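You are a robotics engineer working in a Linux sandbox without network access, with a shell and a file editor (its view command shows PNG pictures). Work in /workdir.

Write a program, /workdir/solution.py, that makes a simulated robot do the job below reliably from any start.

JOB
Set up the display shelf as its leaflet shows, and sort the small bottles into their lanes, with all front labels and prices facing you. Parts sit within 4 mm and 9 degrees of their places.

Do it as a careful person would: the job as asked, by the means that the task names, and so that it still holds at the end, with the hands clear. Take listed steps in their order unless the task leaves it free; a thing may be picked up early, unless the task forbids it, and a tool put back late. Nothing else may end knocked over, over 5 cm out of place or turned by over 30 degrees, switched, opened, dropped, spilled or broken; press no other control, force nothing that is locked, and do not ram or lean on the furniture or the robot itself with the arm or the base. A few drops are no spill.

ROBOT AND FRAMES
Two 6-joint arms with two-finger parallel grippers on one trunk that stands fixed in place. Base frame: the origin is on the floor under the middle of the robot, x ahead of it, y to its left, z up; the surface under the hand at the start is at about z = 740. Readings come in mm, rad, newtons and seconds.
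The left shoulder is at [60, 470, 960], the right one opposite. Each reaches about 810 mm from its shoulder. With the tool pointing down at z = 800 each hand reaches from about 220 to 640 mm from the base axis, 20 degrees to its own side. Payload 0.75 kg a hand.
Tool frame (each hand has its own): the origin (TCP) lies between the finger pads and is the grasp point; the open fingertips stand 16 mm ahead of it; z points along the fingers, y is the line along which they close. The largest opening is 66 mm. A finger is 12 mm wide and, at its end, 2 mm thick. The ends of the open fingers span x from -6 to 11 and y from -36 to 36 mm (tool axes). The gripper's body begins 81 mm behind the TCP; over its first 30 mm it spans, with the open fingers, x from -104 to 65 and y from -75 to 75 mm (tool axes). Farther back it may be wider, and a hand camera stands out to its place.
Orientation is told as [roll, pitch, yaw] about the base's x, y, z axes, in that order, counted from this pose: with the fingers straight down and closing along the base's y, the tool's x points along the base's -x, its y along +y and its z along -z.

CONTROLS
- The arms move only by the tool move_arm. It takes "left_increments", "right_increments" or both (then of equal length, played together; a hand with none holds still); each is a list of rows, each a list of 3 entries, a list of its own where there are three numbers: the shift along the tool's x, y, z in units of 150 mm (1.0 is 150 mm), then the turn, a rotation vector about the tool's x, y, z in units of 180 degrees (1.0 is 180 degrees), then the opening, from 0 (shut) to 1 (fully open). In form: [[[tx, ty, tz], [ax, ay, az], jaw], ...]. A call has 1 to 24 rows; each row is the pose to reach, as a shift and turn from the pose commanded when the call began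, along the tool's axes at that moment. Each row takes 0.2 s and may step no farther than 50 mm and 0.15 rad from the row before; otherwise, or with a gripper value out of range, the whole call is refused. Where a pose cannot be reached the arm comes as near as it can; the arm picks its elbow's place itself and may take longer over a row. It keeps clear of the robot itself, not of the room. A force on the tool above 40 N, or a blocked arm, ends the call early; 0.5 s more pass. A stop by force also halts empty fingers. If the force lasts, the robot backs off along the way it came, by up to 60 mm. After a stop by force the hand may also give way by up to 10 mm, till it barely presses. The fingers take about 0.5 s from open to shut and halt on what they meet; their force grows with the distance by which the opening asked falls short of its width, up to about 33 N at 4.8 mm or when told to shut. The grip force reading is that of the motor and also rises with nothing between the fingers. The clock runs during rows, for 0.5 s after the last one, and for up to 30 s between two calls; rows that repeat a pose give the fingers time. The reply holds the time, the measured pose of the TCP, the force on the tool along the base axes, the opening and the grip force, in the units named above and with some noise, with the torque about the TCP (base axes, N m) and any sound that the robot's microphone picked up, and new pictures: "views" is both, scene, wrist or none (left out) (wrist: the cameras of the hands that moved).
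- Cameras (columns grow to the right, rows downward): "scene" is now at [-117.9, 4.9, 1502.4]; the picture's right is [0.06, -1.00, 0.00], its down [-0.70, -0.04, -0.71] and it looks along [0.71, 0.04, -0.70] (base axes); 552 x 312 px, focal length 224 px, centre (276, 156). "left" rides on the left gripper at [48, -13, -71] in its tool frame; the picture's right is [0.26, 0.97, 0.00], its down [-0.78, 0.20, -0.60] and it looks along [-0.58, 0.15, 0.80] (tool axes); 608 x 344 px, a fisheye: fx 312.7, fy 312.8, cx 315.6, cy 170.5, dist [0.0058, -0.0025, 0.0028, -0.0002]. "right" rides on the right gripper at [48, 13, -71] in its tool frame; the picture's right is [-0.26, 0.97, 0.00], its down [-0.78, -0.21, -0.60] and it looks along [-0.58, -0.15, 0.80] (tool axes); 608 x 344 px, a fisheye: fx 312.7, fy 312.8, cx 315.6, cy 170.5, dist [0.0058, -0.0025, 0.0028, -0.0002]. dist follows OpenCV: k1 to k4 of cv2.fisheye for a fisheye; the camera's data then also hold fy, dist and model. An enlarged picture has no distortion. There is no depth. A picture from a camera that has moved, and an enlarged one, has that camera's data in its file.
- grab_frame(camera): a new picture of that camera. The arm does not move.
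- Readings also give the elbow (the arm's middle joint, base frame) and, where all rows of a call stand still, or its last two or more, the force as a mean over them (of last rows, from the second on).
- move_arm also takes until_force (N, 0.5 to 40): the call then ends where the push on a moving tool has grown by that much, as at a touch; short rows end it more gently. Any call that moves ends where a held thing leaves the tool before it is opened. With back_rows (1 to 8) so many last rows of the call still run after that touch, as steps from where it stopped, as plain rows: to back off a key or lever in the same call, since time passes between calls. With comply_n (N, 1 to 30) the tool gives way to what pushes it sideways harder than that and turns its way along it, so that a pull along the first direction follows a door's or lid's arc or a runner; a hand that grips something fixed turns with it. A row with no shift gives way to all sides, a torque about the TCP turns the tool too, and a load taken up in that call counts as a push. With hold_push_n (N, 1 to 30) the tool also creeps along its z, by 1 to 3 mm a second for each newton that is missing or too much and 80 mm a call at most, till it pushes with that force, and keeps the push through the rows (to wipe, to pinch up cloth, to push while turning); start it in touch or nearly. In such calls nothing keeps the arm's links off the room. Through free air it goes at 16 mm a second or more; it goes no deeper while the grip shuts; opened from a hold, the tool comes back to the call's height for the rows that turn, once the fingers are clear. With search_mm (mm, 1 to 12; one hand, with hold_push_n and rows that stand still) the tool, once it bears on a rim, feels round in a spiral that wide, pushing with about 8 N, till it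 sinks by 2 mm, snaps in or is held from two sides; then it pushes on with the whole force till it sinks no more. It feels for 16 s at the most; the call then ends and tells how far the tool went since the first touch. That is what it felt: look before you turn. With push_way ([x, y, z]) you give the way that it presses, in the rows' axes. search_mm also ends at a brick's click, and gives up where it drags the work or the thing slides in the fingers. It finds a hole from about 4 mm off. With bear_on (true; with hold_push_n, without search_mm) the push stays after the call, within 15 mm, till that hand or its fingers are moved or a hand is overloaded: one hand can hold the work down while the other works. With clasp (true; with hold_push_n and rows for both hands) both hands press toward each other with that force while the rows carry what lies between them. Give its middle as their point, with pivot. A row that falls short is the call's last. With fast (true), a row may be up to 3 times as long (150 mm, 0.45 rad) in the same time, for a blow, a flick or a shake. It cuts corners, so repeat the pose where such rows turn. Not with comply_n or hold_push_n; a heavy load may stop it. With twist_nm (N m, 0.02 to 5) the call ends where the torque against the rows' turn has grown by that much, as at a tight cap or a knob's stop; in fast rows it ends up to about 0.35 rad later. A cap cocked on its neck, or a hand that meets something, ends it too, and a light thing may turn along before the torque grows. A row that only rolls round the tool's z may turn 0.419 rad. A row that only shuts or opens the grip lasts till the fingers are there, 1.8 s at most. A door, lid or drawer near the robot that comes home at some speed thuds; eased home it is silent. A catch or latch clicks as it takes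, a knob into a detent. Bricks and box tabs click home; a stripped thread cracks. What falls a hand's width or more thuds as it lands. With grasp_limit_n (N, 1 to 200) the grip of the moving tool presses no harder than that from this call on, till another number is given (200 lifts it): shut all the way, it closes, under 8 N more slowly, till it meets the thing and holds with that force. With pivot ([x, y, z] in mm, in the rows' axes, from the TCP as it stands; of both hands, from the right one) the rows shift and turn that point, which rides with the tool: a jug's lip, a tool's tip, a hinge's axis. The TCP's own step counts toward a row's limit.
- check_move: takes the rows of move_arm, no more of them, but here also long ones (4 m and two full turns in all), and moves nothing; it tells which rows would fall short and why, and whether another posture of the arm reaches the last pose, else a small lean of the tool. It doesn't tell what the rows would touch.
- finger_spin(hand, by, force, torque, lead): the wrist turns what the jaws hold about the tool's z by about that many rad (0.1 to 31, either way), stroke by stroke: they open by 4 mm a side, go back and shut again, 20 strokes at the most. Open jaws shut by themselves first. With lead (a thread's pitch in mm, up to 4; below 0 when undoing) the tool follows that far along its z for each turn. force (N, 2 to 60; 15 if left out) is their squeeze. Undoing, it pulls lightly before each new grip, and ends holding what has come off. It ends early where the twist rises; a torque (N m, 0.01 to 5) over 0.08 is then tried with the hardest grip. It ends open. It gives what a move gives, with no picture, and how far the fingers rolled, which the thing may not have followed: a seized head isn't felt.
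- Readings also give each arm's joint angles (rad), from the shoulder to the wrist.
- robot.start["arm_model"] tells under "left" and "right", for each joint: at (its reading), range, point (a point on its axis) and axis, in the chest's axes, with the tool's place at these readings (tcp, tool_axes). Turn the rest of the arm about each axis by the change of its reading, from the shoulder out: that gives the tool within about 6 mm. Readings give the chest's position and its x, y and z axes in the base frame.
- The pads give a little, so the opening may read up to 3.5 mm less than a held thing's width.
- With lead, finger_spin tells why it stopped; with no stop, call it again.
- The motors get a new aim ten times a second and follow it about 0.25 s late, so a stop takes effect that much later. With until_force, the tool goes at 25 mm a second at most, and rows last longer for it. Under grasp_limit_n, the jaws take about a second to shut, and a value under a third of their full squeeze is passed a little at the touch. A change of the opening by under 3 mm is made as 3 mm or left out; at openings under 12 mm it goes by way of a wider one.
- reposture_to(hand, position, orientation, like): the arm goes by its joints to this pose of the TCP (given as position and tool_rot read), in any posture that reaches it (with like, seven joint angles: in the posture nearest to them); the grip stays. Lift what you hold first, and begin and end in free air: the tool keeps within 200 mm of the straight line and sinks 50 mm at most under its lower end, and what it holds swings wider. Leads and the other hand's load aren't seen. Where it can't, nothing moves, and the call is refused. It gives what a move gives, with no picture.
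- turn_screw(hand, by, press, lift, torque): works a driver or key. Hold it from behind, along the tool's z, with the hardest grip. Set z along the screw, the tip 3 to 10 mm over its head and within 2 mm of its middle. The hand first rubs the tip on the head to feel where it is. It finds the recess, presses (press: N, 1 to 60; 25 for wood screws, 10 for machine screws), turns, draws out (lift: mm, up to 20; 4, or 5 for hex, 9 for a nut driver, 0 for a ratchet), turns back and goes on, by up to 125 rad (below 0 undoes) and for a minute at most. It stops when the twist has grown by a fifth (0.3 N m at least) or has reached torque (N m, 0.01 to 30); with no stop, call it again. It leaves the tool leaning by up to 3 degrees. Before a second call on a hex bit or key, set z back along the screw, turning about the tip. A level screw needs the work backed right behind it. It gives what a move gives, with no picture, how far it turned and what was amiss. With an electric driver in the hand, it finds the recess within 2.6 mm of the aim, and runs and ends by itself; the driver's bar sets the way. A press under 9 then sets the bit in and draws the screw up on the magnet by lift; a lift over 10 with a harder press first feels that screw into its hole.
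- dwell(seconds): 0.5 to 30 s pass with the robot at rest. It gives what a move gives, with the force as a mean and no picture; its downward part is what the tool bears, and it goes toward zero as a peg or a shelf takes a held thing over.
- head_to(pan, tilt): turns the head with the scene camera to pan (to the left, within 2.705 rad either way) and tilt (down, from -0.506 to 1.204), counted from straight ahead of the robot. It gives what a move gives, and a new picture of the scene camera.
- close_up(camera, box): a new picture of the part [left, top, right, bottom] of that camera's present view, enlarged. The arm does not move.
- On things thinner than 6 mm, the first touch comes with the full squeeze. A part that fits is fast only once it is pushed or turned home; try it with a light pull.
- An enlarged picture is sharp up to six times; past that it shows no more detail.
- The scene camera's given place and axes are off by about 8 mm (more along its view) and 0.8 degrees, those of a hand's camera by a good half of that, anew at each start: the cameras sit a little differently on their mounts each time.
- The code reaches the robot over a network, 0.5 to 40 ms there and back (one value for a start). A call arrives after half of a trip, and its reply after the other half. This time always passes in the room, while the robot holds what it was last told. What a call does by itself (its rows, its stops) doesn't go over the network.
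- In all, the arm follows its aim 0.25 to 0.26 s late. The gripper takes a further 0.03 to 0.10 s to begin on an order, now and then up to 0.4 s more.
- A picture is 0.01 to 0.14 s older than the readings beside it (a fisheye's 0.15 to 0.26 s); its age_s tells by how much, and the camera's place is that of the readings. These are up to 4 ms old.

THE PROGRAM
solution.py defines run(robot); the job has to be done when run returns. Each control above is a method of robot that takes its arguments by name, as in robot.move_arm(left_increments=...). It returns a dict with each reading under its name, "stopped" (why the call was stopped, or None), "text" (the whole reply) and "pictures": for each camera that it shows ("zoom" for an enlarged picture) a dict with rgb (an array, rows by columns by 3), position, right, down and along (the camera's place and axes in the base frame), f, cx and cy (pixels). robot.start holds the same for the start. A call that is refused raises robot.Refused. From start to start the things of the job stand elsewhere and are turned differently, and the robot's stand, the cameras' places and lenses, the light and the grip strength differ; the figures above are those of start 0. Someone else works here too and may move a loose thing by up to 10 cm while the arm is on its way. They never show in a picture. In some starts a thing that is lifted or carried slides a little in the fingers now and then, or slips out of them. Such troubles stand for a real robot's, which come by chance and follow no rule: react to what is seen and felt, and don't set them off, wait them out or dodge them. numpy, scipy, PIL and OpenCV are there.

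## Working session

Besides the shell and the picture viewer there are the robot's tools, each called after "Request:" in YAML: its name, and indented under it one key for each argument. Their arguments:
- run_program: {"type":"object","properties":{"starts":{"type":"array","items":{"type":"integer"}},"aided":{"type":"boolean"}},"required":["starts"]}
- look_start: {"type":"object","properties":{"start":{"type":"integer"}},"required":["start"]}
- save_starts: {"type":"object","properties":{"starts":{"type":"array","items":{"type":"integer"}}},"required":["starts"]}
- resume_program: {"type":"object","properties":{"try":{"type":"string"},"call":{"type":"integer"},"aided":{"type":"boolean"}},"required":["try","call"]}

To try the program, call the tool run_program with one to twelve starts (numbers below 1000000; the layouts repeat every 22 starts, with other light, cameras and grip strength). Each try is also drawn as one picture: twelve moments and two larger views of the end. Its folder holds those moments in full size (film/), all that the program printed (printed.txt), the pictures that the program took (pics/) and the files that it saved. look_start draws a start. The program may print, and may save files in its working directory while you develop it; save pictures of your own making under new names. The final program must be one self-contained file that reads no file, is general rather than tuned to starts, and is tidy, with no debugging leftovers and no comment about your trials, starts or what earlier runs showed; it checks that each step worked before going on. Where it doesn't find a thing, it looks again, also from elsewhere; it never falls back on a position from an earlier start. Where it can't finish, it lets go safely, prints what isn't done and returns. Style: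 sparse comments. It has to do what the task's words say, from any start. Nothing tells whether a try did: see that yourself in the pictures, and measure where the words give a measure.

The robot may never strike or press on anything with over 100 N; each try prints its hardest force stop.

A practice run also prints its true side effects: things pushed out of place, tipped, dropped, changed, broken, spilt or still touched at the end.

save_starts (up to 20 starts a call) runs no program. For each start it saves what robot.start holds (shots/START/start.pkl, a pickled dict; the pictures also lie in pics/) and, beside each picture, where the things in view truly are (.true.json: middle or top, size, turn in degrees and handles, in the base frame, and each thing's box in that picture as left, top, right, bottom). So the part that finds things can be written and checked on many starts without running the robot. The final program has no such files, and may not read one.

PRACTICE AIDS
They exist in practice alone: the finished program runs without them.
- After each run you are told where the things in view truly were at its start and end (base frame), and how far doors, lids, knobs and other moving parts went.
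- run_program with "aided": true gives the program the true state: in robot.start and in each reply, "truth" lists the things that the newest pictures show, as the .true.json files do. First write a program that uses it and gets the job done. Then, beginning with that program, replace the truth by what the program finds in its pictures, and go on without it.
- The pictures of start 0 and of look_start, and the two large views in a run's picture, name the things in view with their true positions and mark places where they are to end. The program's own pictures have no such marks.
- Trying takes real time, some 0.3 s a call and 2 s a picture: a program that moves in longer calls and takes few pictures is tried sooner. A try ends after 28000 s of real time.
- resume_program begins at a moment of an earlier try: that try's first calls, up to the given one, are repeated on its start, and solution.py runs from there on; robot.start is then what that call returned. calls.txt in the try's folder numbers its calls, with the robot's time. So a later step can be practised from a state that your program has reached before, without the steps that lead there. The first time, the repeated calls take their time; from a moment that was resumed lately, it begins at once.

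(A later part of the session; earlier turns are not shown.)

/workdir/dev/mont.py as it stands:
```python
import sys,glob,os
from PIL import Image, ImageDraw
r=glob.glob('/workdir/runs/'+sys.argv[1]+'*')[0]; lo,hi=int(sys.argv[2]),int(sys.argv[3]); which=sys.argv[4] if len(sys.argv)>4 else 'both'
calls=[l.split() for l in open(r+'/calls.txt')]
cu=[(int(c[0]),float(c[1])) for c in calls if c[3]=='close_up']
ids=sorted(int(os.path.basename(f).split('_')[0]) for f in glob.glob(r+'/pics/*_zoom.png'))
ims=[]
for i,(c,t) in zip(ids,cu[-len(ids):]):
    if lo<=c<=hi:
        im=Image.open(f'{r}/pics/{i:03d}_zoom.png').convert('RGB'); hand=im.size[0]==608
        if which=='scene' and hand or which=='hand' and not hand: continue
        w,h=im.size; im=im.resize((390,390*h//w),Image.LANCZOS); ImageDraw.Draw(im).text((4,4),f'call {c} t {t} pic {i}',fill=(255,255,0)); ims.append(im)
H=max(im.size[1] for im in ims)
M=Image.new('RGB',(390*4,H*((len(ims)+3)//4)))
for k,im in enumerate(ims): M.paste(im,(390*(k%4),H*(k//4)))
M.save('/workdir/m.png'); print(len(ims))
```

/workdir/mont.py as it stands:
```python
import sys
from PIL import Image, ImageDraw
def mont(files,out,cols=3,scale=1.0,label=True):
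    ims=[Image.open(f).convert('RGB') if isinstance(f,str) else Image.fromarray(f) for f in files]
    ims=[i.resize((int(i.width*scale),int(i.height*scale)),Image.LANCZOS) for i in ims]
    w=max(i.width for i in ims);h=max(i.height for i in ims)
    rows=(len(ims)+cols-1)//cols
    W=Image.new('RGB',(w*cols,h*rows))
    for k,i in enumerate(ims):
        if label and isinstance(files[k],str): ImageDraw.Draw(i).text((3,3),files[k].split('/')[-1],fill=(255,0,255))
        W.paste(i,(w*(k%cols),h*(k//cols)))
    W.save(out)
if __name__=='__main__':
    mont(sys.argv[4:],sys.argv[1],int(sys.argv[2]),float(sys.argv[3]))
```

```bash
cd /workdir && cat src/b_models.py; cat src/c_wide.py
```

```text
# ---------------------------------------------------------------- models of the things
# A thing's own axes: origin under its middle, front toward -x, y to the left, z up.
# The shelf's origin lies on the table under the middle of the guard's slot.

WOOD, CARD, SLATE, WHITE = (150, 116, 86), (146, 112, 80), (84, 92, 106), (228, 224, 222)
GREY, GLASS, RED, BLACK, INK = (150, 150, 152), (196, 200, 206), (196, 44, 42), (4, 4, 4), (70, 70, 76)
TEAL, AMBER, MINT, SOOT = (20, 120, 130), (225, 150, 20), (180, 220, 200), (62, 70, 64)
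CREAM, STEEL, PURPLE, GREEN, BROWN = (240, 212, 175), (80, 92, 94), (135, 80, 190), (105, 130, 55), (85, 62, 48)

LANE, DECK, STAND_FLOOR, TRAY_FLOOR, SLOT_DEPTH = 78.0, 16.6, 8.1, 4.0, 12.0
LANES = LANE * np.array([1.5, 0.5, -0.5, -1.5])
TICKET_X, DIVIDER_X, BOTTLE_XS = -25.0, 86.8, (134.7, 86.8, 38.9)
PADS, TIPS = np.array([3.6, 0, 7]), np.array([3.6, 0, 16])  # the middles of the finger pads and tips, in tool axes
DOWN = about("y", np.pi)


def pocket(x, y, width, length, floor, colour):
    """A slot along y with a lead-in; width and length are halves of its inside."""
    top, wall, bevel = floor + SLOT_DEPTH - 0.1, 3.15, 1.25
    return moved(paired("x", block(width, width + wall, -length - wall, length + wall, floor, top, colour,
                                   (bevel, 0, 0, 0, 3)))
                 + paired("y", block(-width, width, length, length + wall, floor, top, colour, (0, 0, bevel, 0, 3))),
                 x, y)


def shelf_shape():
    lofts = [block(-34.6, 173.3, -167.4, 167.4, 1.1, DECK, SLATE),
             block(168.1, 171.6, -154.1, 154.1, DECK, 51.1, SLATE)]
    lofts += paired("y", block(9.2, 171.6, 154.1, 157.8, DECK, 51.1, SLATE),
                    block(-2.5, 2.5, 162.0, 166.2, DECK, 42.5, WHITE, (0, 0, 1.85, 0, 3)),
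                    *paired("x", block(2.5, 9.1, 154.0, 166.2, DECK, 42.5, WHITE, (1.85, 0, 0, 0, 3))))
    lofts += paired("x", block(2.5, 5.65, -154.0, 154.0, DECK, 24.5, WHITE, (1.4, 0, 0, 0, 2.5)))
    for y in LANES:
        lofts += pocket(TICKET_X, y, 2.45, 32.55, DECK, WHITE)
        right, left = (-154.1 if y < -LANE else y - 36.55), (154.1 if y > LANE else y + 36.55)
        bevel = (0, 0, 1.4 * (y > -LANE), 1.4 * (y < LANE), 2.5)
        lofts += [block(x0, x1, right, left, DECK, 28.5, WHITE, bevel) for x0, x1 in ((6.1, 15.1), (158.8, 168.1))]
    return Shape(*lofts)


def stand_shape(depth, width, kinds, slots):
    lofts = [block(-depth, depth, -width, width, 0, STAND_FLOOR, GREY)]
    for x, y in slots:
        lofts += pocket(x, y, 3.0, kinds[0].shape.high[1] + 1, STAND_FLOOR, GREY)
    return Shape(*lofts, slack=0.3)


def tray_shape(depth=81.0, width=134.0, height=24.0):
    return Shape(block(-depth, depth, -width, width, 0, TRAY_FLOOR, CARD),
                 *paired("x", block(depth - 3, depth, -width, width, 0, height, CARD)),
                 *paired("y", block(-depth, depth, width - 3, width, 0, height, CARD)), slack=1.0)


def leaflet_shape():
    """The page with its plan of the lanes and its top row of drawings."""
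    drawing = [[(x, y, z) for y, z in ((196, 208), (174, 240), (104, 224), (122, 194))] for x in (-0.2, 0)]
    lofts = [block(0, 2, -210, 210, 0, 297, WHITE), block(-0.2, 0, -155, -46, 12, 80, INK), (drawing, INK)]
    for y in (-100, -200.5, -301):
        lofts += moved([(drawing, GREY)], 0, y)
    return Shape(*((apply(LEAFLET_PAGE, rings), colour) for rings, colour in lofts), slack=1.5)


def slab(length, height, low_radius, top_radius, colour):
    outline = []
    for k, radius in enumerate((low_radius, low_radius, top_radius, top_radius)):
        y, z = (length / 2 - radius) * (1, -1, -1, 1)[k], (radius, height - radius)[k > 1]
        for angle in -np.pi / 2 * (k + np.linspace(0, 1, 2 + int(radius ** 0.6))):
            outline.append((y + radius * np.cos(angle), z + radius * np.sin(angle)))
    return [[(x, y, z) for y, z in outline] for x in (-2, 2)], colour


def turned(colour, *sections):
    """A loft through sections: (z, radius) or (z, half depth, half width, y of the middle, squareness)."""
    angles = np.arange(20) * np.pi / 10
    rings = []
    for z, depth, *rest in sections:
        width, middle, power = rest or (depth, 0, 2)
        x, y = np.cos(angles), np.sin(angles)
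        size = (np.abs(x) ** power + np.abs(y) ** power) ** (-1 / power)
        rings.append(np.c_[depth * x * size, middle + width * y * size, np.full(len(x), z)])
    return rings, colour


@functools.lru_cache(maxsize=64)
def finger_shape(opening):
    y = opening / 2
    tip, waist = rect(-1.4, 8.7, y - 0.1, y + 0.9, 15.8), rect(-16.0, 17.05, y + 3.9, y + 20.05, -26.05)
    root = [waist, rect(-27, 32, y + 6, y + 26, -44), rect(-29, 34, y + 7, y + 30, -54),
            rect(-22, 28, y + 7, y + 30, -76)]
    return Shape(*paired("y", ([tip, waist], BLACK), (root, None)))


PALM = Shape(block(-24, 26, -78, 78, -102, -74), block(-36, 36, -36, 36, -225, -102), block(36, 66, -28, 28, -100, -66),
             ([rect(-116, -58, -24, 24, -102), rect(-116, -30, -24, 24, -124), rect(-80, -30, -24, 24, -148)], None))
LINK = Shape(block(-45, 45, -40, 40, -35, 335))
PLATFORM = Shape(block(-60, 180, -760, 760, 0, 92, INK), *paired("y", block(-10, 130, 400, 540, 92, 200)), slack=2.0)
SHELF, TRAY = shelf_shape(), tray_shape()
LEAFLET_PAGE = pose(z=6) @ about("y", 28.5 * DEG)
PLAN_LANES, PLAN_ROWS = (-62.5, -88, -113.5, -139), (36, 51.5, 67)
LEAFLET = leaflet_shape()


@dataclass(eq=False)
class Kind:
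    """A sort of part: how it looks, the hand's poses for taking it, and the holds that these end in."""
    name: str
    shape: Shape
    grasps: np.ndarray
    holds: np.ndarray
    costs: np.ndarray
    thickness: float
    mass: float
    reversible: bool = False
    cap: np.ndarray = None
    origin: tuple = (0, 0)

    @property
    def flat(self):
        return self.cap is None

    @property
    def round(self):
        return abs(self.shape.high[0] - self.shape.high[1]) < 1


def plate(name, outline, mass, offsets, depths, most_lean=12, reversible=False):
    """Plates are pinched from the top edge. A hand that leans out of their plane first tips them in their slot."""
    shape, grasps, holds, costs = Shape(outline, slack=0.25, shading=0.6), [], [], []
    leans = [(lean, pose(z=6) @ about("y", np.clip(lean, -9, 9) * DEG) @ pose(z=-6), lean - np.clip(lean, -9, 9))
             for lean in range(-most_lean, most_lean + 1, 3)]
    for offset, depth, tilt, spin in itertools.product(offsets, depths, range(-70, 71, 10), (-90, 90)):
        spot = pose(0, offset, shape.high[2] - depth)
        tool = about("x", tilt * DEG) @ about("z", spin * DEG) @ DOWN @ pose(*-PADS)
        for lean, tipped, rest in leans:
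            grasps.append(tipped @ spot @ about("y", rest * DEG) @ tool)
            holds.append(spot @ tool)
            costs.append(norm([offset / 70, tilt / 55, lean / 8]) ** 2 + abs(lean) / 8 + (max(depths) - depth) / 6)
    return Kind(name, shape, np.array(grasps), np.array(holds), np.array(costs), 4.0, mass, reversible)


def cap_grasps(cap, turns):
    return pose(*cap) @ [about("z", spin * DEG) @ about("y", -tilt * DEG) for spin, tilt in turns] @ DOWN @ pose(*-PADS)


def bottle(name, origin, cap, thickness, lofts, labels, lettering, spins=range(0, 360, 15)):
    """Bottles are held by the cap, with the tool spun round it and tilted. The origin is told from the middle."""
    turns = np.array(list(itertools.product(spins, (-35, -20, 0, 15, 28, 38, 46, 54, 62, 70))))
    grasps = cap_grasps(cap, turns)
    shape = Shape(*lofts, labels=labels, lettering=lettering, slack=0.4, shading=0.3)
    return Kind(name, shape, grasps, grasps, (turns[:, 1] / 50) ** 2, thickness, 0.22, False, np.array(cap), origin)


DIVIDER = plate("divider", slab(160, 55, 2, 14.5, RED), 0.04, (-50, -25, 0, 25, 50), (12, 24), reversible=True)
GUARD = plate("front guard", slab(322, 40, 0.5, 0.5, GLASS), 0.06, (-132, *range(-112, 113, 28), 132), (10, 15), 24,
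              reversible=True)
TICKETS = [plate(name + " ticket", slab(64, 46, 0.5, 0.5, colour), 0.015, (-18, 0, 18), (11, 18))
           for name, colour in (("toilet cleaner", (35, 115, 120)), ("bathroom cleaner", (205, 140, 40)),
                                ("bleach", (150, 205, 155)), ("floor cleaner", (225, 212, 188)))]
STANDS = {"divider stand": (44.8, 95.3, [DIVIDER] * 3, [(-34, 0), (0, 0), (34, 0)]),
          "ticket stand": (44.6, 94.9, TICKETS, list(itertools.product((-24, 24), (-48, 48)))),
          "guard stand": (25.0, 174.4, [GUARD], [(0, 0)])}


# ---------------------------------------------------------------- finding things anywhere on the table

def likeness(rgb, colour, leeway=1.0):
    wanted = log_colour(np.asarray(colour, np.float32))
    miss = log_colour(rgb) - wanted
    tint = miss.std(-1) / (0.045 + 0.3 * wanted.std(-1))
    return np.exp(-0.5 * (tint ** 2 + (miss.mean(-1) / 0.4) ** 2) / leeway ** 2)


def balanced(rgb):
    """The picture as it would be with the table in its usual colour."""
    sample, gain = rgb[::4, ::4].reshape(-1, 3), np.ones(3)
    for leeway in (0.6, 0.5, 0.4, 0.4, 0.4):
        gain = WOOD / np.average(sample + 1, axis=0, weights=likeness(sample * gain, WOOD, leeway) + 1e-9)
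    return (rgb * gain.clip(0.55, 1.8)).astype(np.float32)


def detect(shot, shape, rests, most):
    """Places on the table where the picture has the edges of a shape in one of its resting poses, best first."""
    eye, stress = shot.camera.T, np.float32(np.eye(3) - 0.2)
    middle = shot.middle().clip((350, -250, 0), (520, 370, 0))
    grid = np.mgrid[160:860:5, -650:800:5, 0:1].reshape(3, -1).T
    grid = grid[shot.inside(shot.pixels(apply(inv(eye), grid + (0, 0, TABLE_Z))))]
    width = 3 * shot.f / norm(eye[:3, 3] - middle - (0, 0, TABLE_Z))
    tone, found = cv2.GaussianBlur(log_colour(shot.rgb) @ stress, (0, 0), width / 2), []
    for rest in rests:
        body = [(shape, pose(*middle) @ rest)]
        outline = Outline(shot, body, body, gap=2.0, most=200)
        if len(outline.points) < 14 or not len(grid):
            continue
        change, places = np.float32(outline.expected(width, slice(None))[0] @ stress), grid
        change /= norm(change, axis=1, keepdims=True) + 0.1
        for count, kept in ((14, 6000), (45, 500), (200, 100)):
            pixels = shot.pixels(outline.points[:count, None] + (places - middle) @ eye[:3, :3]).astype(np.float32)
            side = np.float32(outline.normals[:count, None] * width)
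            step = shot.colours(pixels + side, tone) - shot.colours(pixels - side, tone)
            strength = np.sqrt(step ** 2 @ np.ones(3, np.float32) + 0.02)
            scores = ((step @ change[:count, :, None])[..., 0] / strength).mean(0)
            order = np.argsort(-scores)[:kept]
            places = places[order]
        found += [(score, pose(*place) @ rest) for score, place in zip(scores[order], places)]
    chosen = []
    for score, T in sorted(found, key=lambda entry: -entry[0]):
        if len(chosen) < most and all(norm(T[:2, 3] - other[:2, 3]) > 25 for _, other in chosen):
            chosen.append((score, T))
    return chosen


def evidence(shot, bodies, colour):
    """Gives a function for points of the room: how much more they look like a colour than like the known bodies."""
    pixels = 2 * np.indices(shot.size // 2).transpose(1, 2, 0)
    depth, known, _ = shot.cast(pixels.reshape(-1, 2), bodies)
    seen = shot.colours(pixels, balanced(shot.smooth)).reshape(-1, 3)
    alike = np.max([likeness(seen, light * np.array(colour)) for light in (0.55, 1)], 0)
    chart = np.c_[alike - np.nan_to_num(likeness(seen, known), nan=0.8), depth].reshape(pixels.shape)

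    def odds(points):
        points = apply(inv(shot.camera.T), points)
        pixels = shot.pixels(points)
        cells = (pixels / 2 + 0.5).astype(int).clip(0, shot.size // 2 - 1)
        found = chart[cells[..., 0], cells[..., 1]]
        return found[..., 0] * (points[..., 2] < found[..., 1] + 6) * shot.inside(pixels)
    return odds


def stray_poses(shots, odds, shape, spots):
    """Poses near some spots in which a plate fills out the evidence of all pictures, best first.

    Of the four that look alike, the one with its top up and its left end on the left is given.
    """
    rng, half = np.random.default_rng(3), (shape.high - shape.low) / 2
    grid = np.mgrid[0:1, -1:1:9j, -1:1:5j].reshape(3, -1).T
    rim = grid[np.abs(grid).max(1) == 1]
    face = np.vstack([grid * (half - 2), rim * (half + 3)])
    chances = np.prod([view(spots).clip(0.01) ** 2 for view in odds], 0)
    middles = rng.choice(spots, 20000, p=chances / chances.sum())
    turns = Rotation.from_quat(rng.normal(size=(len(middles), 4))).as_matrix()
    for reach in 8 * 0.85 ** np.arange(16):
        turns[..., 1:] *= np.sign(turns[:, None, (1, 2), (1, 2)])
        turns[..., 0] = np.cross(turns[..., 1], turns[..., 2])
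        points = face @ turns.transpose(0, 2, 1) + middles[:, None]
        scores = -0.05 * (TABLE_Z - points[:, :len(grid), 2].min(1)).clip(0)
        for shot, view in zip(shots, odds):
            facing = np.abs((turns[..., 0] * unit(middles - shot.camera.T[:3, 3])).sum(1))
            within, around = np.split(view(points), [len(grid)], axis=1)
            scores += np.sqrt(facing + 0.1) * (within.mean(1) - 0.6 * around.clip(-0.1).mean(1))
        ranked = np.c_[middles, turns.reshape(-1, 9), scores][np.argsort(-scores)[:600]]
        best = distinct(ranked, np.diag(np.r_[1, 1, 1, np.tile(half, 3), 0] ** 2), 2 * reach + 8, 20)
        parents = np.vstack([best, best[(len(best) * rng.random(2000) ** 2).astype(int)]])
        steps = reach * rng.normal(size=(len(parents), 6)) * (np.arange(len(parents)) >= len(best))[:, None]
        middles = parents[:, :3] + steps[:, :3]
        turns = parents[:, 3:12].reshape(-1, 3, 3) @ Rotation.from_rotvec(steps[:, 3:] / half[[1, 2, 1]]).as_matrix()
    return [pose(*row[:3], turn=turn_of(row[3:12].reshape(3, 3))) @ pose(z=-half[2]) for row in best[:4]]
```

```bash
cd /workdir && cat src/c_vision.py; cat dev/upset.py; cat dev/snap.py; cat dev/debug.py
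```

```text
# ---------------------------------------------------------------- fitting models to pictures

def log_colour(rgb):
    return np.log(rgb + np.float32(14))


class Shot:
    """An enlarged picture, and the frame of the camera that took it."""

    def __init__(self, picture, camera):
        self.rgb = np.asarray(picture["rgb"], np.float32)
        self.f, self.centre = picture["f"], np.array([picture["cx"], picture["cy"]]) - 0.5
        self.size = np.array(self.rgb.shape[1::-1])
        self.camera, self.smooth = camera, cv2.GaussianBlur(self.rgb, (0, 0), 0.7)

    def pixels(self, points):
        return points[..., :2] / np.maximum(points[..., 2:], 1.0) * self.f + self.centre

    def inside(self, pixels, margin=3):
        return ((pixels > margin) & (pixels < self.size - 1 - margin)).all(-1)

    def middle(self):
        """The point of the table that lies amid the picture."""
        eye = self.camera.T
        ray = eye[:3, :3] @ np.r_[(self.size / 2 - self.centre) / self.f, 1]
        return eye[:3, 3] + ray * (TABLE_Z - eye[2, 3]) / min(ray[2], -0.3)

    def colours(self, pixels, image=None):
        image, flat = self.rgb if image is None else image, np.float32(pixels).reshape(1, -1, 2)
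        found = [cv2.remap(image, flat[:, first:first + 30000], None, cv2.INTER_LINEAR, borderMode=cv2.BORDER_REPLICATE)
                 for first in range(0, flat.shape[1], 30000)]
        return np.hstack(found).reshape(*pixels.shape[:-1], 3)

    def cast(self, pixels, bodies):
        """What the models show at these pixels: depth, colour (nan if unknown) and the body's index."""
        eye = self.camera.T
        rays = np.c_[(pixels - self.centre) / self.f, np.ones(len(pixels))]
        depth = (TABLE_Z - 3 - eye[2, 3]) / np.minimum(rays @ eye[2, :3], -0.01)
        on_table = (np.abs(apply(eye, rays * depth[:, None])[:, :2] - (470, 60)) < (310, 540)).all(1)
        colour = np.where(on_table[:, None], np.array(WOOD, float), np.nan)
        owner = np.full(len(pixels), -1)
        u, v = pixels.T
        for index, (shape, T) in enumerate(bodies):
            seen = inv(eye) @ T
            boxes = apply(seen, shape.boxes)
            flat = self.pixels(boxes)
            low, high = flat.min(1), flat.max(1)
            near = boxes[..., 2].min(1) < 1
            low[near], high[near] = -1e5, 1e5
            shown = np.flatnonzero((boxes[..., 2].max(1) > 1) & (high > 0).all(1) & (low < self.size).all(1))
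            origin = inv(seen)[:3, 3]
            for k in shown:
                at = np.flatnonzero((u > low[k, 0]) & (u < high[k, 0]) & (v > low[k, 1]) & (v < high[k, 1]))
                if not len(at):
                    continue
                normals, offsets, paint = shape.solids[k]
                slope = rays[at] @ (seen[:3, :3] @ normals.T) + 1e-12
                reach = (offsets - normals @ origin) / slope
                entries = np.where(slope < 0, reach, -1e9)
                entry = entries.max(1)
                hit = (entry < np.where(slope > 0, reach, 1e9).min(1)) & (entry > 12) & (entry < depth[at])
                at = at[hit]
                depth[at], owner[at] = entry[hit], index
                colour[at] = np.nan if paint is None else paint
                if shape.patches:
                    colour[at] = shape.printed(origin + rays[at] @ seen[:3, :3] * depth[at, None], paint)
                rise = (normals @ T[2, :3])[entries[hit].argmax(1)]
                colour[at] *= (0.64 + np.maximum(0.36 * rise, 0.2 * rise))[:, None]
        return depth, colour, owner

    def surface(self, bodies):
        """Points of the first body, in its own axes, that show clear of its outline, and their log colours."""
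        shape, T = bodies[0]
        seen = inv(self.camera.T) @ T
        box = self.pixels(apply(seen, shape.corners)).clip(0, self.size - 1)
        step, scale = np.ptp(box, axis=0).max() / 120 + 0.01, self.f / norm(seen[:3, 3])
        grid = np.stack(np.meshgrid(*(np.arange(a, b + step, step) for a, b in zip(box.min(0), box.max(0)))), -1)
        depth, _, owner = (a.reshape(*grid.shape[:2], -1) for a in self.cast(grid.reshape(-1, 2), bodies))
        shown = distance_transform_edt(np.pad(owner[..., 0] == 0, 1))[1:-1, 1:-1] * step > 2 * scale
        points = apply(inv(seen), np.dstack([(grid - self.centre) / self.f * depth, depth]))
        colours = self.colours(grid, cv2.GaussianBlur(self.rgb, (0, 0), max(0.6 * scale, 0.5)))
        return points[shown], log_colour(colours[shown])


class Outline:
    """Points on the visible edges of some bodies, with the change of colour expected across each."""

    def __init__(self, shot, targets, bodies, gap=5.0, most=900):
        self.shot, self.bodies, parts = shot, bodies, []
        self.shades = np.unique(np.float32([-1, 1]) * min(shape.shading for shape, _ in targets))[:, None, None]
        for index, (shape, T) in enumerate(targets):
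            seen = inv(shot.camera.T) @ T
            ends, faces = apply(seen, shape.edges[:, :2]), shape.edges[:, 2:] @ seen[:3, :3].T
            facing = (faces * ends.mean(1, keepdims=True)).sum(2) < 0
            ends = ends[((facing[:, 0] != facing[:, 1]) | (shape.creases & facing[:, 0])) & (ends[..., 2].max(1) > 15)]
            length = np.minimum(norm(np.diff(shot.pixels(ends), axis=1)[:, 0], axis=1), 900)
            count = np.where(length > 2 * gap, 2 * (length / 2 / gap) ** 0.7, length / gap)
            count = np.diff(np.floor(np.r_[0, np.cumsum(count)])).astype(int)
            edge = np.repeat(np.arange(len(ends)), count)
            share = (np.arange(len(edge)) - (np.cumsum(count) - count)[edge] + 0.7) / (count[edge] + 0.4)
            along = ends[edge, 1] - ends[edge, 0]
            parts.append(np.c_[ends[edge, 0] + along * share[:, None], unit(along), np.full(len(edge), index)])
        rows = np.vstack(parts)
        rows = rows[(rows[:, 2] > 15) & shot.inside(shot.pixels(rows[:, :3]))]
        rows = rows[np.random.default_rng(0).permutation(len(rows))[:3 * most]]
        self.points, self.target = rows[:, :3], rows[:, 6].astype(int)
        self.pixels = shot.pixels(self.points)
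        self.normals = unit(shot.pixels(self.points + rows[:, 3:6]) - self.pixels) @ [[0, 1], [-1, 0]]
        self.change, nearest = self.expected(0.8, slice(None))
        depth = self.points[:, 2]
        keep = np.flatnonzero((norm(self.change, axis=1) > 0.22) & (nearest > depth - 5 - 6 * depth / shot.f))[:most]
        for field in ("points", "target", "pixels", "normals", "change"):
            setattr(self, field, getattr(self, field)[keep])

    def expected(self, width, some):
        pixels, sides = np.tile(self.pixels[some], (2, 1)), np.vstack([self.normals[some], -self.normals[some]])
        depth, colour, _ = self.shot.cast(pixels + sides * width, self.bodies)
        unknown = np.isnan(colour[:, 0])
        if unknown.any():
            colour[unknown] = self.shot.colours((pixels + sides * (width + 8))[unknown], self.shot.smooth)
        tone = log_colour(colour).reshape(2, -1, 3)
        return (tone[0] - tone[1]) * ~unknown.reshape(2, -1, 1).all(0), depth.reshape(2, -1).min(0)

    def motion(self, twists):
        """The points' shifts in the camera's axes for each direction of the state."""
        own = twists[self.target]
        return own[:, :3] + np.cross(own[:, 3:], self.points[:, :, None], axis=1)

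    def across(self, motion):
        """The same, as pixels across the edges."""
        rays = self.points[:, :2] / self.points[:, 2:]
        flat = (motion[:, :2] - rays[:, :, None] * motion[:, 2:]) * (self.shot.f / self.points[:, 2, None, None])
        return (flat * self.normals[:, :, None]).sum(1)

    def search(self, motion):
        """Coarse-to-fine random search of the prior; gives some good, distinct states."""
        rng, some = np.random.default_rng(1), slice(0, 260)
        across = self.across(motion)
        power = across.T @ across / len(across)
        width = np.clip(np.sqrt(np.trace(power)) / 2.5, 1.5, 20)
        states = rng.normal(size=(2500 if width > 3 else 600, len(power))) * 1.2
        states[0] = 0
        tone = log_colour(self.shot.rgb)
        points, motion = self.points[some].astype(np.float32), motion[some].astype(np.float32)
        while True:
            image = cv2.GaussianBlur(tone, (0, 0), width * 0.5)
            change = self.expected(width, some)[0] if width > 1.5 else self.change[some]
            gauge = (change / (norm(change, axis=1, keepdims=True) ** 2 + 0.1)).astype(np.float32)
            side = self.normals[some] * width
            scatter = np.linalg.cholesky(inv(2 * np.eye(len(power)) + power / (0.6 * width) ** 2))
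            for scale in (1.0, 0.6, 0.6):
                shifts = (states.astype(np.float32) @ motion.reshape(-1, len(power)).T).reshape(len(states), -1, 3)
                pixels = self.shot.pixels(points + shifts)
                step = self.shot.colours(pixels + side, image) - self.shot.colours(pixels - side, image)
                match = np.tanh(2 * np.einsum("knc,nc->kn", step, gauge)).sum(1)
                score = match / max((norm(change, axis=1) > 0.2).sum(), 30) - 0.003 * (states ** 2).sum(1)
                best = distinct(states[np.argsort(-score)[:200]], power, 0.5 * width, 24)
                parents = best[(len(best) * rng.random(500) ** 2).astype(int)]
                states = np.vstack([best, parents + scale * rng.normal(size=parents.shape) @ scatter.T])
            if width <= 1.5:
                return distinct(best, power, 1.5, 4)
            width = max(width / 2, 1.5)

    def measure(self, pixels, reach):
        """The offset across each edge, from these pixels to the picture's edge, and how clear that is."""
        steps = np.arange(-reach - 2, reach + 2.01, 0.5)
        strip = self.shot.colours(pixels[:, None] + self.normals[:, None] * steps[:, None], self.shot.smooth)
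        changes = self.change + self.shades
        lines = (strip * (unit(changes) / (strip.mean(1) + 14))[:, :, None]).sum(3)
        slope = (lines[..., 4:] - lines[..., :-4]).max(0)
        left, mid, right = slope[:, :-2], slope[:, 1:-1], slope[:, 2:]
        clarity = np.clip((mid - 0.025) / (0.22 * norm(changes, axis=2).min(0).clip(0.22, 1.5)[:, None]), 0, None)
        merit = np.where((mid >= left) & (mid > right), clarity / (1 + clarity), 0)
        merit *= np.exp(-0.5 * (steps[3:-3] / reach) ** 2)
        at = np.arange(len(pixels)), merit.argmax(1)
        fine = 0.25 * (right[at] - left[at]) / np.maximum(2 * mid[at] - left[at] - right[at], 1e-6)
        weight = np.minimum(clarity[at], 1) * (merit[at] > 0.15) * self.shot.inside(pixels)
        return steps[3:-3][at[1]] + np.clip(fine, -0.25, 0.25), weight

    def refine(self, motion, state, prior, slack, reaches):
        """Robust least squares from a state; gives it, its information and each point's agreement."""
        across = self.across(motion)
        noise = np.hypot(0.35, slack[self.target] * self.shot.f / self.points[:, 2])
        worth = np.minimum(40 / np.bincount(self.target)[self.target], 0.35) / noise ** 2
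        for reach in reaches:
            offset, weight = self.measure(self.shot.pixels(self.points + motion @ state), reach)
            aim = offset + across @ state
            for tolerance in (reach, reach / 2, reach / 4):
                agree = weight / (1 + ((aim - across @ state) / np.maximum(tolerance, 2 * noise)) ** 2) ** 2
                weighted = across.T * agree * worth
                information = np.eye(len(state)) + weighted @ across
                state = np.linalg.solve(information, weighted @ aim + prior)
        return state, information, weight * np.exp(-0.5 * ((aim - across @ state) / (0.6 + 1.5 * noise)) ** 2)


def distinct(states, power, gap, most):
    spots = states @ np.linalg.cholesky(power + 1e-9 * np.eye(len(power)))
    free, chosen = np.ones(len(states), bool), []
    while free.any() and len(chosen) < most:
        chosen.append(free.argmax())
        free &= norm(spots - spots[chosen[-1]], axis=1) > gap
    return states[chosen]


def fit(shot, things, bodies, least):
    """Fits things to a picture and, if that share of their edges agrees, takes it into the estimate.

    bodies() lists all that may show. Gives the share that agrees, less a toll for a surprising fit,
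    or None if too little is in view.
    """
    belief, camera = shot.camera.belief, shot.camera
    scale = np.array([1, 1, 1, 200, 200, 200])[:, None]
    rows = np.array([adjoint(inv(camera.T)) @ (thing.jacobian() - camera.jacobian()) for thing in things])
    basis = belief.basis(np.vstack(rows * scale))
    twists, slack = rows @ basis, np.array([thing.shape.slack for thing in things])
    before = [frame.local for frame in belief.frames]
    total, share = np.zeros(basis.shape[1]), None
    for lap in range(3):
        outline = Outline(shot, [(thing.shape, thing.T) for thing in things], bodies())
        if len(outline.points) < 14 or not len(total):
            share = None
            break
        motion = outline.motion(twists)
        starts = [0 * total] + ([] if lap else list(outline.search(motion)))
        tries = [outline.refine(motion, start, -total, slack, (3, 2) if lap else (4, 2.5)) for start in starts]
        step, information, agree = max(tries, key=lambda t: t[2].mean() - 0.003 * ((t[0] + total) ** 2).sum())
        belief.shift(basis @ step)
        total, share = total + step, agree.mean()
        if lap and np.abs(outline.across(motion) @ step).mean() < 0.5:
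            break
    if share is not None and share >= least:
        belief.cov -= basis @ (np.eye(len(total)) - inv(information)) @ basis.T
    else:
        for frame, local in zip(belief.frames, before):
            frame.local = local
    return share and share - np.clip(0.003 * (total @ total - len(total)), 0, 0.15)


def unshaded(values, points, level=0.0):
    """Values at points of a surface, less their mean and their smooth trend; level keeps some of the mean."""
    trends = np.c_[np.ones(len(points)), (points - points.mean(0)) / 20]
    return values - values @ trends @ inv(trends.T @ trends + len(points) * np.diag([level, 0.1, 0.1, 0.1])) @ trends.T


def colour_misfit(shape, points, tone):
    low = points[:, 2] < 118
    if low.sum() < 30:
        return 0.3
    misses = tone[low] - log_colour(shape.printed(points[low], shape.lofts[0][1]))
    misses += (unshaded(misses.mean(1), points[low], 0.03) - misses.mean(1))[:, None]
    return np.log1p((misses ** 2).mean(1) / 0.1).mean()


def label_odds(shape, points, tone, turns):
    """How likely each further turn of a round bottle is, by the lettering round it."""
    band = (points[:, 2] > shape.patches[0][2] + 2.5) & (points[:, 2] < shape.patches[0][3] - 3)
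    points, cells = points[band], len(np.unique(points[band] // 5, axis=0))
    if cells < 15:
        return np.ones(len(turns))
    seen = unshaded(tone[band].mean(1), points)
    wanted = [log_colour(shape.printed(apply(about("z", -turn), points), BLACK)).mean(1) for turn in turns]
    wanted = unshaded(np.array(wanted), points)
    gain = np.clip(wanted @ seen / ((wanted ** 2).sum(1) + 1e-9), 0.6, 1.4)
    misfits = ((seen - gain[:, None] * wanted) ** 2).mean(1) + 0.002
    return (misfits.min() / misfits) ** (cells / 6)
from fromsnap import *
import json, glob, os
def pic(run, i, kind='zoom'):
    d = json.load(open(f'/workdir/runs/{run}/pics/{i:03d}_{kind}.json')); d['rgb'] = cv2.imread(f'/workdir/runs/{run}/pics/{i:03d}_{kind}.png')[..., ::-1]; return d
def zooms(run):
    cu = [int(l.split()[0]) for l in open(f'/workdir/runs/{run}/calls.txt') if l.split()[3] == 'close_up']
    ids = sorted(int(os.path.basename(f).split('_')[0]) for f in glob.glob(f'/workdir/runs/{run}/pics/*_zoom.png'))
    return dict(zip(cu[-len(ids):], ids))
def fake_close_up(s, shots):
    L = s.lenses['scene']
    def close_up(cam, box):
        box = np.round(box); k = 552 / (box[2] - box[0]); F = L['f'] * k; C = (np.array([L['cx'], L['cy']]) - box[:2]) * k
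        J = np.full((312, 552, 3), np.nan, np.float32)
        for src in sorted(shots, key=lambda x: x.f):
            r = F / src.f; im = cv2.GaussianBlur(src.rgb, (0, 0), 0.4 / r) if r < .8 else src.rgb
            P = cv2.warpAffine(im, np.c_[np.eye(2) * r, C - .5 - src.centre * r], (552, 312), borderValue=3 * [np.nan])
            both = np.isfinite(J + P); J = np.where(np.isnan(P), J, P * (J[both].sum() + 1) / (P[both].sum() + 1))
        return Shot(dict(rgb=np.nan_to_num(J), f=F, cx=C[0], cy=C[1]), cam)
    s.close_up = close_up
def plain(run, first, like, gone):
    """overview at calls first..first+3 of a run without snaps; the state is the end of run like, less some steps."""
    last = max(int(f[:-4]) for f in os.listdir(f'/workdir/runs/{like}/snap') if f.endswith('.pkl') and len(f) < 9)
    job = from_snap(like, last); s = job.site; Z = zooms(run); s.lenses['scene'] = pic(run, 1, 'scene')
    for k in gone: s.parts.remove(job.steps[k].part); job.steps[k].part = None
    s.camera.reset(camera_pose(s.lenses['scene']), spread(10, 10, 12, .8, .8, .8))
    shots = []
    while first + len(shots) in Z: shots.append(Shot(pic(run, Z[first + len(shots)]), s.camera))
    tiles = iter(shots); s.close_up = lambda *a: next(tiles); view = s.overview(); fake_close_up(s, [view] + shots[4:])
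    for _ in range(2): r = s.fit(view, s.landmarks()[:1] + s.parts, 0.3)
    for f in s.fixtures.values():
        if f.name != 'shelf': f.loosen(UPRIGHT * 2); s.fit(view, [f], .4)
    s.shelved = set(STOCK)
    return job, view
def snapped(run, i):
    job = from_snap(run, i); s = job.site; view, d = load(run, i)
    s.lenses['scene'] = pic(run, 1, 'scene') if os.path.exists(f'/workdir/runs/{run}/pics/001_scene.json') else s.lenses['scene']
    s.camera.reset(d['cam'], spread(.2, .2, .2, .02, .02, .02)); view.camera = s.camera; shots = [view]; k = i - 9999
    while os.path.exists(f'/workdir/runs/{run}/snap/{k}.png'): shots.append(load(run, k)[0]); k += 1
    fake_close_up(s, shots); s.shelved = set(STOCK)
    return job, view, d
from lib import *
KINDS={k.name:k for k in [DIVIDER,GUARD,*TICKETS,*BOTTLES]}
KINDS.update({k.name.split()[0]+' ticket':k for k in TICKETS})
def shape_of(n): return KINDS[n].shape if n in KINDS else stand_shape(*STANDS[n]) if n in STANDS else {'platform':PLATFORM,'shelf':SHELF,'leaflet':LEAFLET}.get(n,TRAY)
def load(run,i,B=None):
    d=pickle.load(open(f'/workdir/runs/{run}/snap/{i}.pkl','rb'));B=B or Belief()
    s=Shot(dict(rgb=cv2.imread(f'/workdir/runs/{run}/snap/{i}.png')[...,::-1],f=d['f'],cx=d['centre'][0]+.5,cy=d['centre'][1]+.5),Frame(B,d['cam'],spread(.3,.3,.3,.05,.05,.05),name=d['name']))
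    d['th']=[types.SimpleNamespace(name=n,T=T,shape=shape_of(n)) for n,T in d['things']]
    d['rob']=[]
    for side,T,w,bs,held in d['arms']: d['rob']+=[(finger_shape(w),T)]+([] if side==d['name'] else list(zip((PALM,LINK,LINK),bs)))
    return s,d
if __name__=='__main__':
    ims=[];sc=float(sys.argv[2])
    for a in sys.argv[3:]:
        s,d=load(sys.argv[1],int(a.rstrip('r')))
        ims.append(cv2.resize(s.rgb.astype(np.uint8),None,fx=sc,fy=sc,interpolation=cv2.INTER_AREA) if a[-1]=='r' else overlay(s,d['th'],[(t.shape,t.T) for t in d['th']]+d['rob'],sc))
    mont(ims,'/workdir/m.png',min(len(ims),max(1,int(1900/(608*sc)))))


# ================================================================ dev only
import pickle, traceback, os, sys
np.set_printoptions(suppress=True, precision=1, linewidth=200)
_LOG = open('log.txt', 'w', buffering=1); _S = dict(n=0, t=0., truth=[], shots=0, site=None, t0=time.time())
os.makedirs('snap', exist_ok=True)
def dbg(*a): print('[%d %.0f]' % (_S['n'], _S['t']), *a, file=_LOG)
def lean_of(T): return np.arccos(np.clip(T[2, 2], -1, 1))
def six(T): return np.r_[T[:3, 3], turn_of(T) / DEG]
class Spy:
    def __init__(s, r): s.r, s.start, s.Refused = r, r.start, r.Refused
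    def __getattr__(s, name):
        def call(**k):
            _S['n'] += 1
            r = getattr(s.r, name)(**k); _S['t'] = r.get('time', _S['t']); _S['last'] = r
            if r.get('truth'): _S['truth'] = r['truth']
            if r.get('stopped') or any(w in r['text'] for w in ('reach', 'sound', 'thud', 'heard')): dbg('TEXT', r['stopped'], [l for l in r['text'].split('\n') if not l.startswith(('left_', 'right_', 'chest', 'head', 'time'))])
            return r
        return call
def true_err(part):
    c = apply(part.T, (0, 0, part.shape.high[2] / 2)); w = part.name.split()
    ts = [t for t in _S['truth'] if w[0] in t['name'] and ('ticket' in t['name']) == ('ticket' in part.name)]
    if not ts: return ''
    t = min(ts, key=lambda t: norm(c - t['centre']))
    if norm(c - t['centre']) > 25: return ''
    return 'est-true %s yaw %.0f tilt %.0f/%s' % (c - t['centre'], (yaw_of(part.T) / DEG - t['yaw'] - 90 + 180) % 360 - 180, lean_of(part.T) / DEG, t.get('tilt'))
def _wrap(cls, name, after=None, before=None):
    f = getattr(cls, name)
    def g(*a, **k):
        c = before(*a, **k) if before else None
        r = f(*a, **k)
        if after: after(c, r, *a, **k)
        return r
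    setattr(cls, name, g)
def _snap(shot):
    s = _S['site']
    if s is None or not hasattr(shot, 'id'): return
    fr = list(s.fixtures.values()) + s.parts
    pickle.dump(dict(f=shot.f, centre=shot.centre, cam=shot.camera.T, name=shot.camera.name, things=[(t.name, t.T) for t in fr], truth=_S['truth'], q={a.side: (a.hand.q, a.way, a.camera.local, a.shoulder) for a in s.arms},
        arms=[(a.side, a.hand.T, a.width, [T for _, T in a.bodies()], fr.index(a.held) if a.held in fr else None) for a in s.arms]), open('snap/%d.pkl' % shot.id, 'wb'))
def _shot(c, shot, site, *a, **k):
    _S['site'] = site; shot.id = _S['n'] if shot.size[0] < 700 else 10000 + _S['n']
    cv2.imwrite('snap/%d.png' % shot.id, shot.rgb[..., ::-1].astype(np.uint8)); _snap(shot)
_wrap(Site, 'close_up', _shot); _wrap(Site, 'overview', _shot)
_fit = fit
def fit(shot, things, bodies, least, keep=True):
    A = inv(shot.camera.T) @ things[0].T; C = shot.camera.T; t = time.process_time()
    r = _fit(shot, things, bodies, least)
    d = six(inv(A) @ inv(shot.camera.T) @ things[0].T) if len(things) == 1 else six(inv(C) @ shot.camera.T)
    if keep:
        dbg('   fit', shot.camera.name, things[0].name if len(things) == 1 else '%d things' % len(things), r and round(r, 2), *(['FAIL'] if r is None or r < least else [d]), true_err(things[0]) if isinstance(things[0], Part) else '', '%.1fs' % (time.process_time() - t))
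        _snap(shot)
    return r
def _go(c, r, arm, goal, pace=1., free=True, **k):
    dbg('      go', arm.side, goal[:3, 3].round(), 'err', arm.hand.T[:3, 3] - goal[:3, 3], turn_of(arm.hand.T @ inv(goal)) / DEG, 'w', arm.width, '' if free else 'F%s' % _S['last'].get(arm.side + '_force'))
_wrap(Arm, 'go', _go)
_wrap(Arm, 'grip', lambda c, r, arm, o, *a, **k: dbg('   grip', arm.side, o, arm.width, _S['last'].get(arm.side + '_finger_force'), 'shift', six(inv(c) @ arm.hand.T)), lambda arm, *a, **k: arm.hand.T)
_wrap(Handler, 'pick', None, lambda job, arm, part, grasp, hold: dbg('PICK' + ' FALLEN' * bool(part.fallen), arm.side, part.name, six(part.T).round(), 'tool z', (part.T @ grasp)[:3, 2].round(2).tolist(), 'x', (part.T @ grasp)[:3, 0].round(2).tolist(), 'at', grasp[:3, 3].round(), 'room %.2f' % arm.solve((part.T @ grasp)[None])[1][0]))
_wrap(Handler, 'carry', None, lambda job, arm, seat: dbg('CARRY', arm.side, arm.held.name, six(seat.T).round()))
_wrap(Handler, 'put', None, lambda job, arm, seat: dbg('  put'))
_wrap(Handler, 'look_at_held', lambda L, r, job, arm: (apart(L, arm.held.local)[0] > 4 or apart(L, arm.held.local)[1] > .05) and dbg('SLID', six(inv(L) @ arm.held.local)), lambda job, arm: arm.held.local)
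_wrap(Handler, 'release', lambda p, r, job, arm, seat: dbg('DONE', p.name, six(inv(seat.T) @ p.T), true_err(p), 'wall %.0f cpu %.0f' % (time.time() - _S['t0'], time.process_time())),
      lambda job, arm, seat: dbg('   release', foot_error(arm.held, seat).ravel(), six(inv(seat.T) @ arm.held.T)[3:]) or arm.held)
_wrap(Handler, 'find_swung', lambda L, r, h, arm: dbg('SWUNG', six(inv(L) @ arm.held.local), 'lean %.0f' % (lean_of(arm.held.T) / DEG), 'pads', apply(inv(arm.held.local), PADS), true_err(arm.held)), lambda h, arm: arm.held.local)
_wrap(Handler, 'drag', lambda c, r, h, arm, part, *a: dbg('DRAGGED FALLEN', six(part.T).round(), true_err(part)), lambda h, arm, part, grasp, move: dbg('DRAG FALLEN', arm.side, part.name, six(part.T).round(), grasp[:3, 3].round(), 'to', six(move).round()))
_wrap(Job, 'plan', lambda t, h, job, part, *a: dbg('  plan', part.name, h and round(h.cost, 1), '%.1fs' % (time.process_time() - t)), lambda *a: time.process_time())
_wrap(Site, 'read_label', lambda y, r, s, shot, p: dbg('   label %.0f doubt %.0f' % ((yaw_of(p.T) - y) / DEG, p.doubt / DEG)), lambda s, shot, p: yaw_of(p.T))
_wrap(Site, 'search', lambda c, r, s, v, *a: dbg('SEARCH', v.id, r, len(s.fixtures), {k.name for k in STOCK if s.lacks(k)}, s.order))
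def _rev(c, r, job):
    dbg('REVIEW', ' '.join('%s' % (s.part and '%.1f/%.0f' % min((apart(s.part.T @ pose(z=s.part.shape.high[2] / 2), e.T @ pose(z=s.part.shape.high[2] / 2))[0].round(1), apart(s.part.T, e.T)[1] / DEG) for e in both_ways(s.kind, [s.seat]))) for s in job.steps), 'shelf', six(job.site.fixtures['shelf'].T))
_wrap(Job, 'review', _rev)
_print = print
def print(*a, **k):
    if 'file' not in k: dbg('PRINT', *a)
    if 'file' in k or not str(a[0]).startswith('Trouble'): _print(*(str(x)[:2000 if k else 150] for x in a), **k)
_run = run
def run(robot):
    try: _run(Spy(robot))
    except Exception: dbg(traceback.format_exc()); _print(traceback.format_exc()[-400:])
```

```bash
cd /workdir && cat dev/fromsnap.py; cat dev/lib.py; cat dev/mont2.py; ls keep/071_start410 | head; for r in runs/*; do if [ -d $r/snap ]; then echo $r $(ls $r/snap | wc -l) $(ls $r/pics 2>/dev/null | wc -l); fi; done | tail -60; for r in runs/069* runs/07*; do echo $r $(ls $r/pics 2>/dev/null | wc -l); done
```

```text
from plansim import *
def from_snap(run,i):
    st=pickle.load(open('/workdir/shots/0/start.pkl','rb')); job=Job(Fake(st)); s=job.site; B=s.belief; Z=np.zeros(6)
    d=pickle.load(open(f'/workdir/runs/{run}/snap/{i}.pkl','rb')); fr=[]
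    for n,T in d['things']:
        if n in KINDS: s.parts.append(Part(B,KINDS[n],T,Z)); fr.append(s.parts[-1])
        else: s.fixtures[n]=Frame(B,T,Z,None,shape_of(n),n); fr.append(s.fixtures[n])
    for a,(side,T,w,_,held) in zip(s.arms,d['arms']):
        a.hand.q=d['q'][side][0]; a.hand.shape=finger_shape(w); a.width=w
        for _ in range(3): a.hand.pin(None,T,spread(.1,.1,.1,.02,.02,.02))
        if held is not None: p=a.held=fr[held]; p.origin=s.seat_under(p); p.reset(inv(a.hand.T)@p.T,Z,a.hand)
    s.order=[0,1,2,3]; s.bare=np.array(list(itertools.product(range(230,351,20),range(-300,301,20),[TABLE_Z])))
    job.steps=job.leaflet_steps()
    for st in job.steps: st.part=next((p for p in s.parts if p.kind is st.kind and st.met_by(p,4,8)),None)
    return job
import os; os.environ["OMP_NUM_THREADS"]="1"; os.environ["OPENBLAS_NUM_THREADS"]="1"
import sys, glob, pickle, types, time
sys.path.insert(0,'/workdir')
for _f in sorted(glob.glob('/workdir/src/[a-y]_*.py')): exec(compile(open(_f).read(),_f,'exec'))
from mont import mont
np.set_printoptions(suppress=True,precision=2,linewidth=170)
def reading(r,h):
    T=pose(*r[h+'_position']);T[:3,:3]=Rotation.from_euler('xyz',r[h+'_tool_rot']).as_matrix()@np.diag([-1.,1,-1]);return T
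def campose(c):
    T=pose(*c['position']);T[:3,:3]=Rotation.from_matrix(np.array([c['right'],c['down'],c['along']]).T).as_matrix();return T
def six(T): return np.r_[T[:3,3],turn_of(T)/DEG]
def overlay(shot,things,bodies,s=1):
    shot.smooth=cv2.GaussianBlur(shot.rgb,(0,0),.7)
    im=cv2.resize(shot.rgb.astype(np.uint8),None,fx=s,fy=s,interpolation=cv2.INTER_CUBIC)
    o=Outline(shot,[(t.shape,t.T) for t in things],bodies,most=2000)
    if len(o.pixels):
        off,w=o.measure(o.pixels,3)
        for p,a,b in zip((o.pixels+.5)*s-.5,off,w):
            cv2.circle(im,(int(round(p[0])),int(round(p[1]))),1,(0,255,0) if b>.3 and abs(a)<1 else (255,255,0) if b>.3 else (255,0,255),-1)
    return im
import sys,glob,os
from PIL import Image, ImageDraw
r='/workdir/runs/'+sys.argv[1]; want=[int(a) for a in sys.argv[2:]]
calls=[l.split() for l in open(r+'/calls.txt')]
cu=[int(c[0]) for c in calls if c[3]=='close_up']
ids=sorted(int(os.path.basename(f).split('_')[0]) for f in glob.glob(r+'/pics/*_zoom.png'))
ims=[]
for i,c in zip(ids,cu[-len(ids):]):
    if c in want:
        im=Image.open(f'{r}/pics/{i:03d}_zoom.png').convert('RGB'); im.thumbnail((390,260)); ImageDraw.Draw(im).text((4,4),f'call {c} pic {i}',fill=(255,255,0)); ims.append(im)
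H=max(im.size[1] for im in ims); M=Image.new('RGB',(390*4,H*((len(ims)+3)//4)))
for k,im in enumerate(ims): M.paste(im,(390*(k%4),H*(k//4)))
M.save('/workdir/m.png'); print(len(ims))
calls.txt
end
film
film.png
pics
printed.txt
solution.py
runs/028_start5 0 0
runs/029_start0 0 0
runs/029_start1 0 0
runs/029_start5 0 0
runs/029_start8 0 0
runs/030_start242 1044 0
runs/030_start243 1132 0
runs/030_start244 1060 0
runs/030_start245 1218 0
runs/030_start246 1124 0
runs/030_start247 988 0
runs/031_start248 1074 0
runs/031_start249 1032 0
runs/031_start250 994 0
runs/031_start251 1016 0
runs/031_start252 1108 0
runs/031_start253 968 0
runs/035_start260 1294 0
runs/035_start261 1184 0
runs/035_start262 1106 0
runs/035_start263 1226 0
runs/036_start260 1170 0
runs/036_start261 1034 0
runs/036_start262 1158 0
runs/036_start264 1308 0
runs/037_start260 1696 0
runs/037_start263 1562 0
runs/037_start264 238 0
runs/037_start265 1616 0
runs/051_start301 1352 0
runs/051_start308 1138 0
runs/051_start312 508 0
runs/051_start320 1172 0
runs/054_start0 142 0
runs/054_start26 144 0
runs/054_start4 144 0
runs/054_start7 142 0
runs/055_start0 146 0
runs/055_start4 176 0
runs/055_start7 142 0
runs/056_start0 158 0
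runs/056_start4 208 0
runs/056_start7 370 0
runs/057_start4 188 0
runs/057_start7 158 0
runs/057_start9 186 0
runs/060_start18 3802 0
runs/061_start1 212 0
runs/061_start13 208 0
runs/061_start20 192 0
runs/061_start8 206 0
runs/062_start2 832 0
runs/062_start9 864 0
runs/063_start1 578 0
runs/063_start8 650 0
runs/064_start18 704 0
runs/064_start5 808 0
runs/068_start374 1188 0
runs/068_start389 1226 0
runs/072_start410 226 232
runs/069_start393 0
runs/069_start394 0
runs/069_start395 0
runs/069_start396 0
runs/069_start397 0
runs/069_start398 0
runs/069_start399 0
runs/069_start400 0
runs/069_start401 0
runs/069_start402 0
runs/070_start403 1206
runs/070_start404 1212
runs/070_start405 1094
runs/070_start406 1054
runs/070_start407 1102
runs/070_start408 1224
runs/071_start409 1078
runs/071_start410 1130
runs/071_start411 1294
runs/071_start412 1114
runs/071_start413 1108
runs/071_start414 1172
runs/072_start410 232
```

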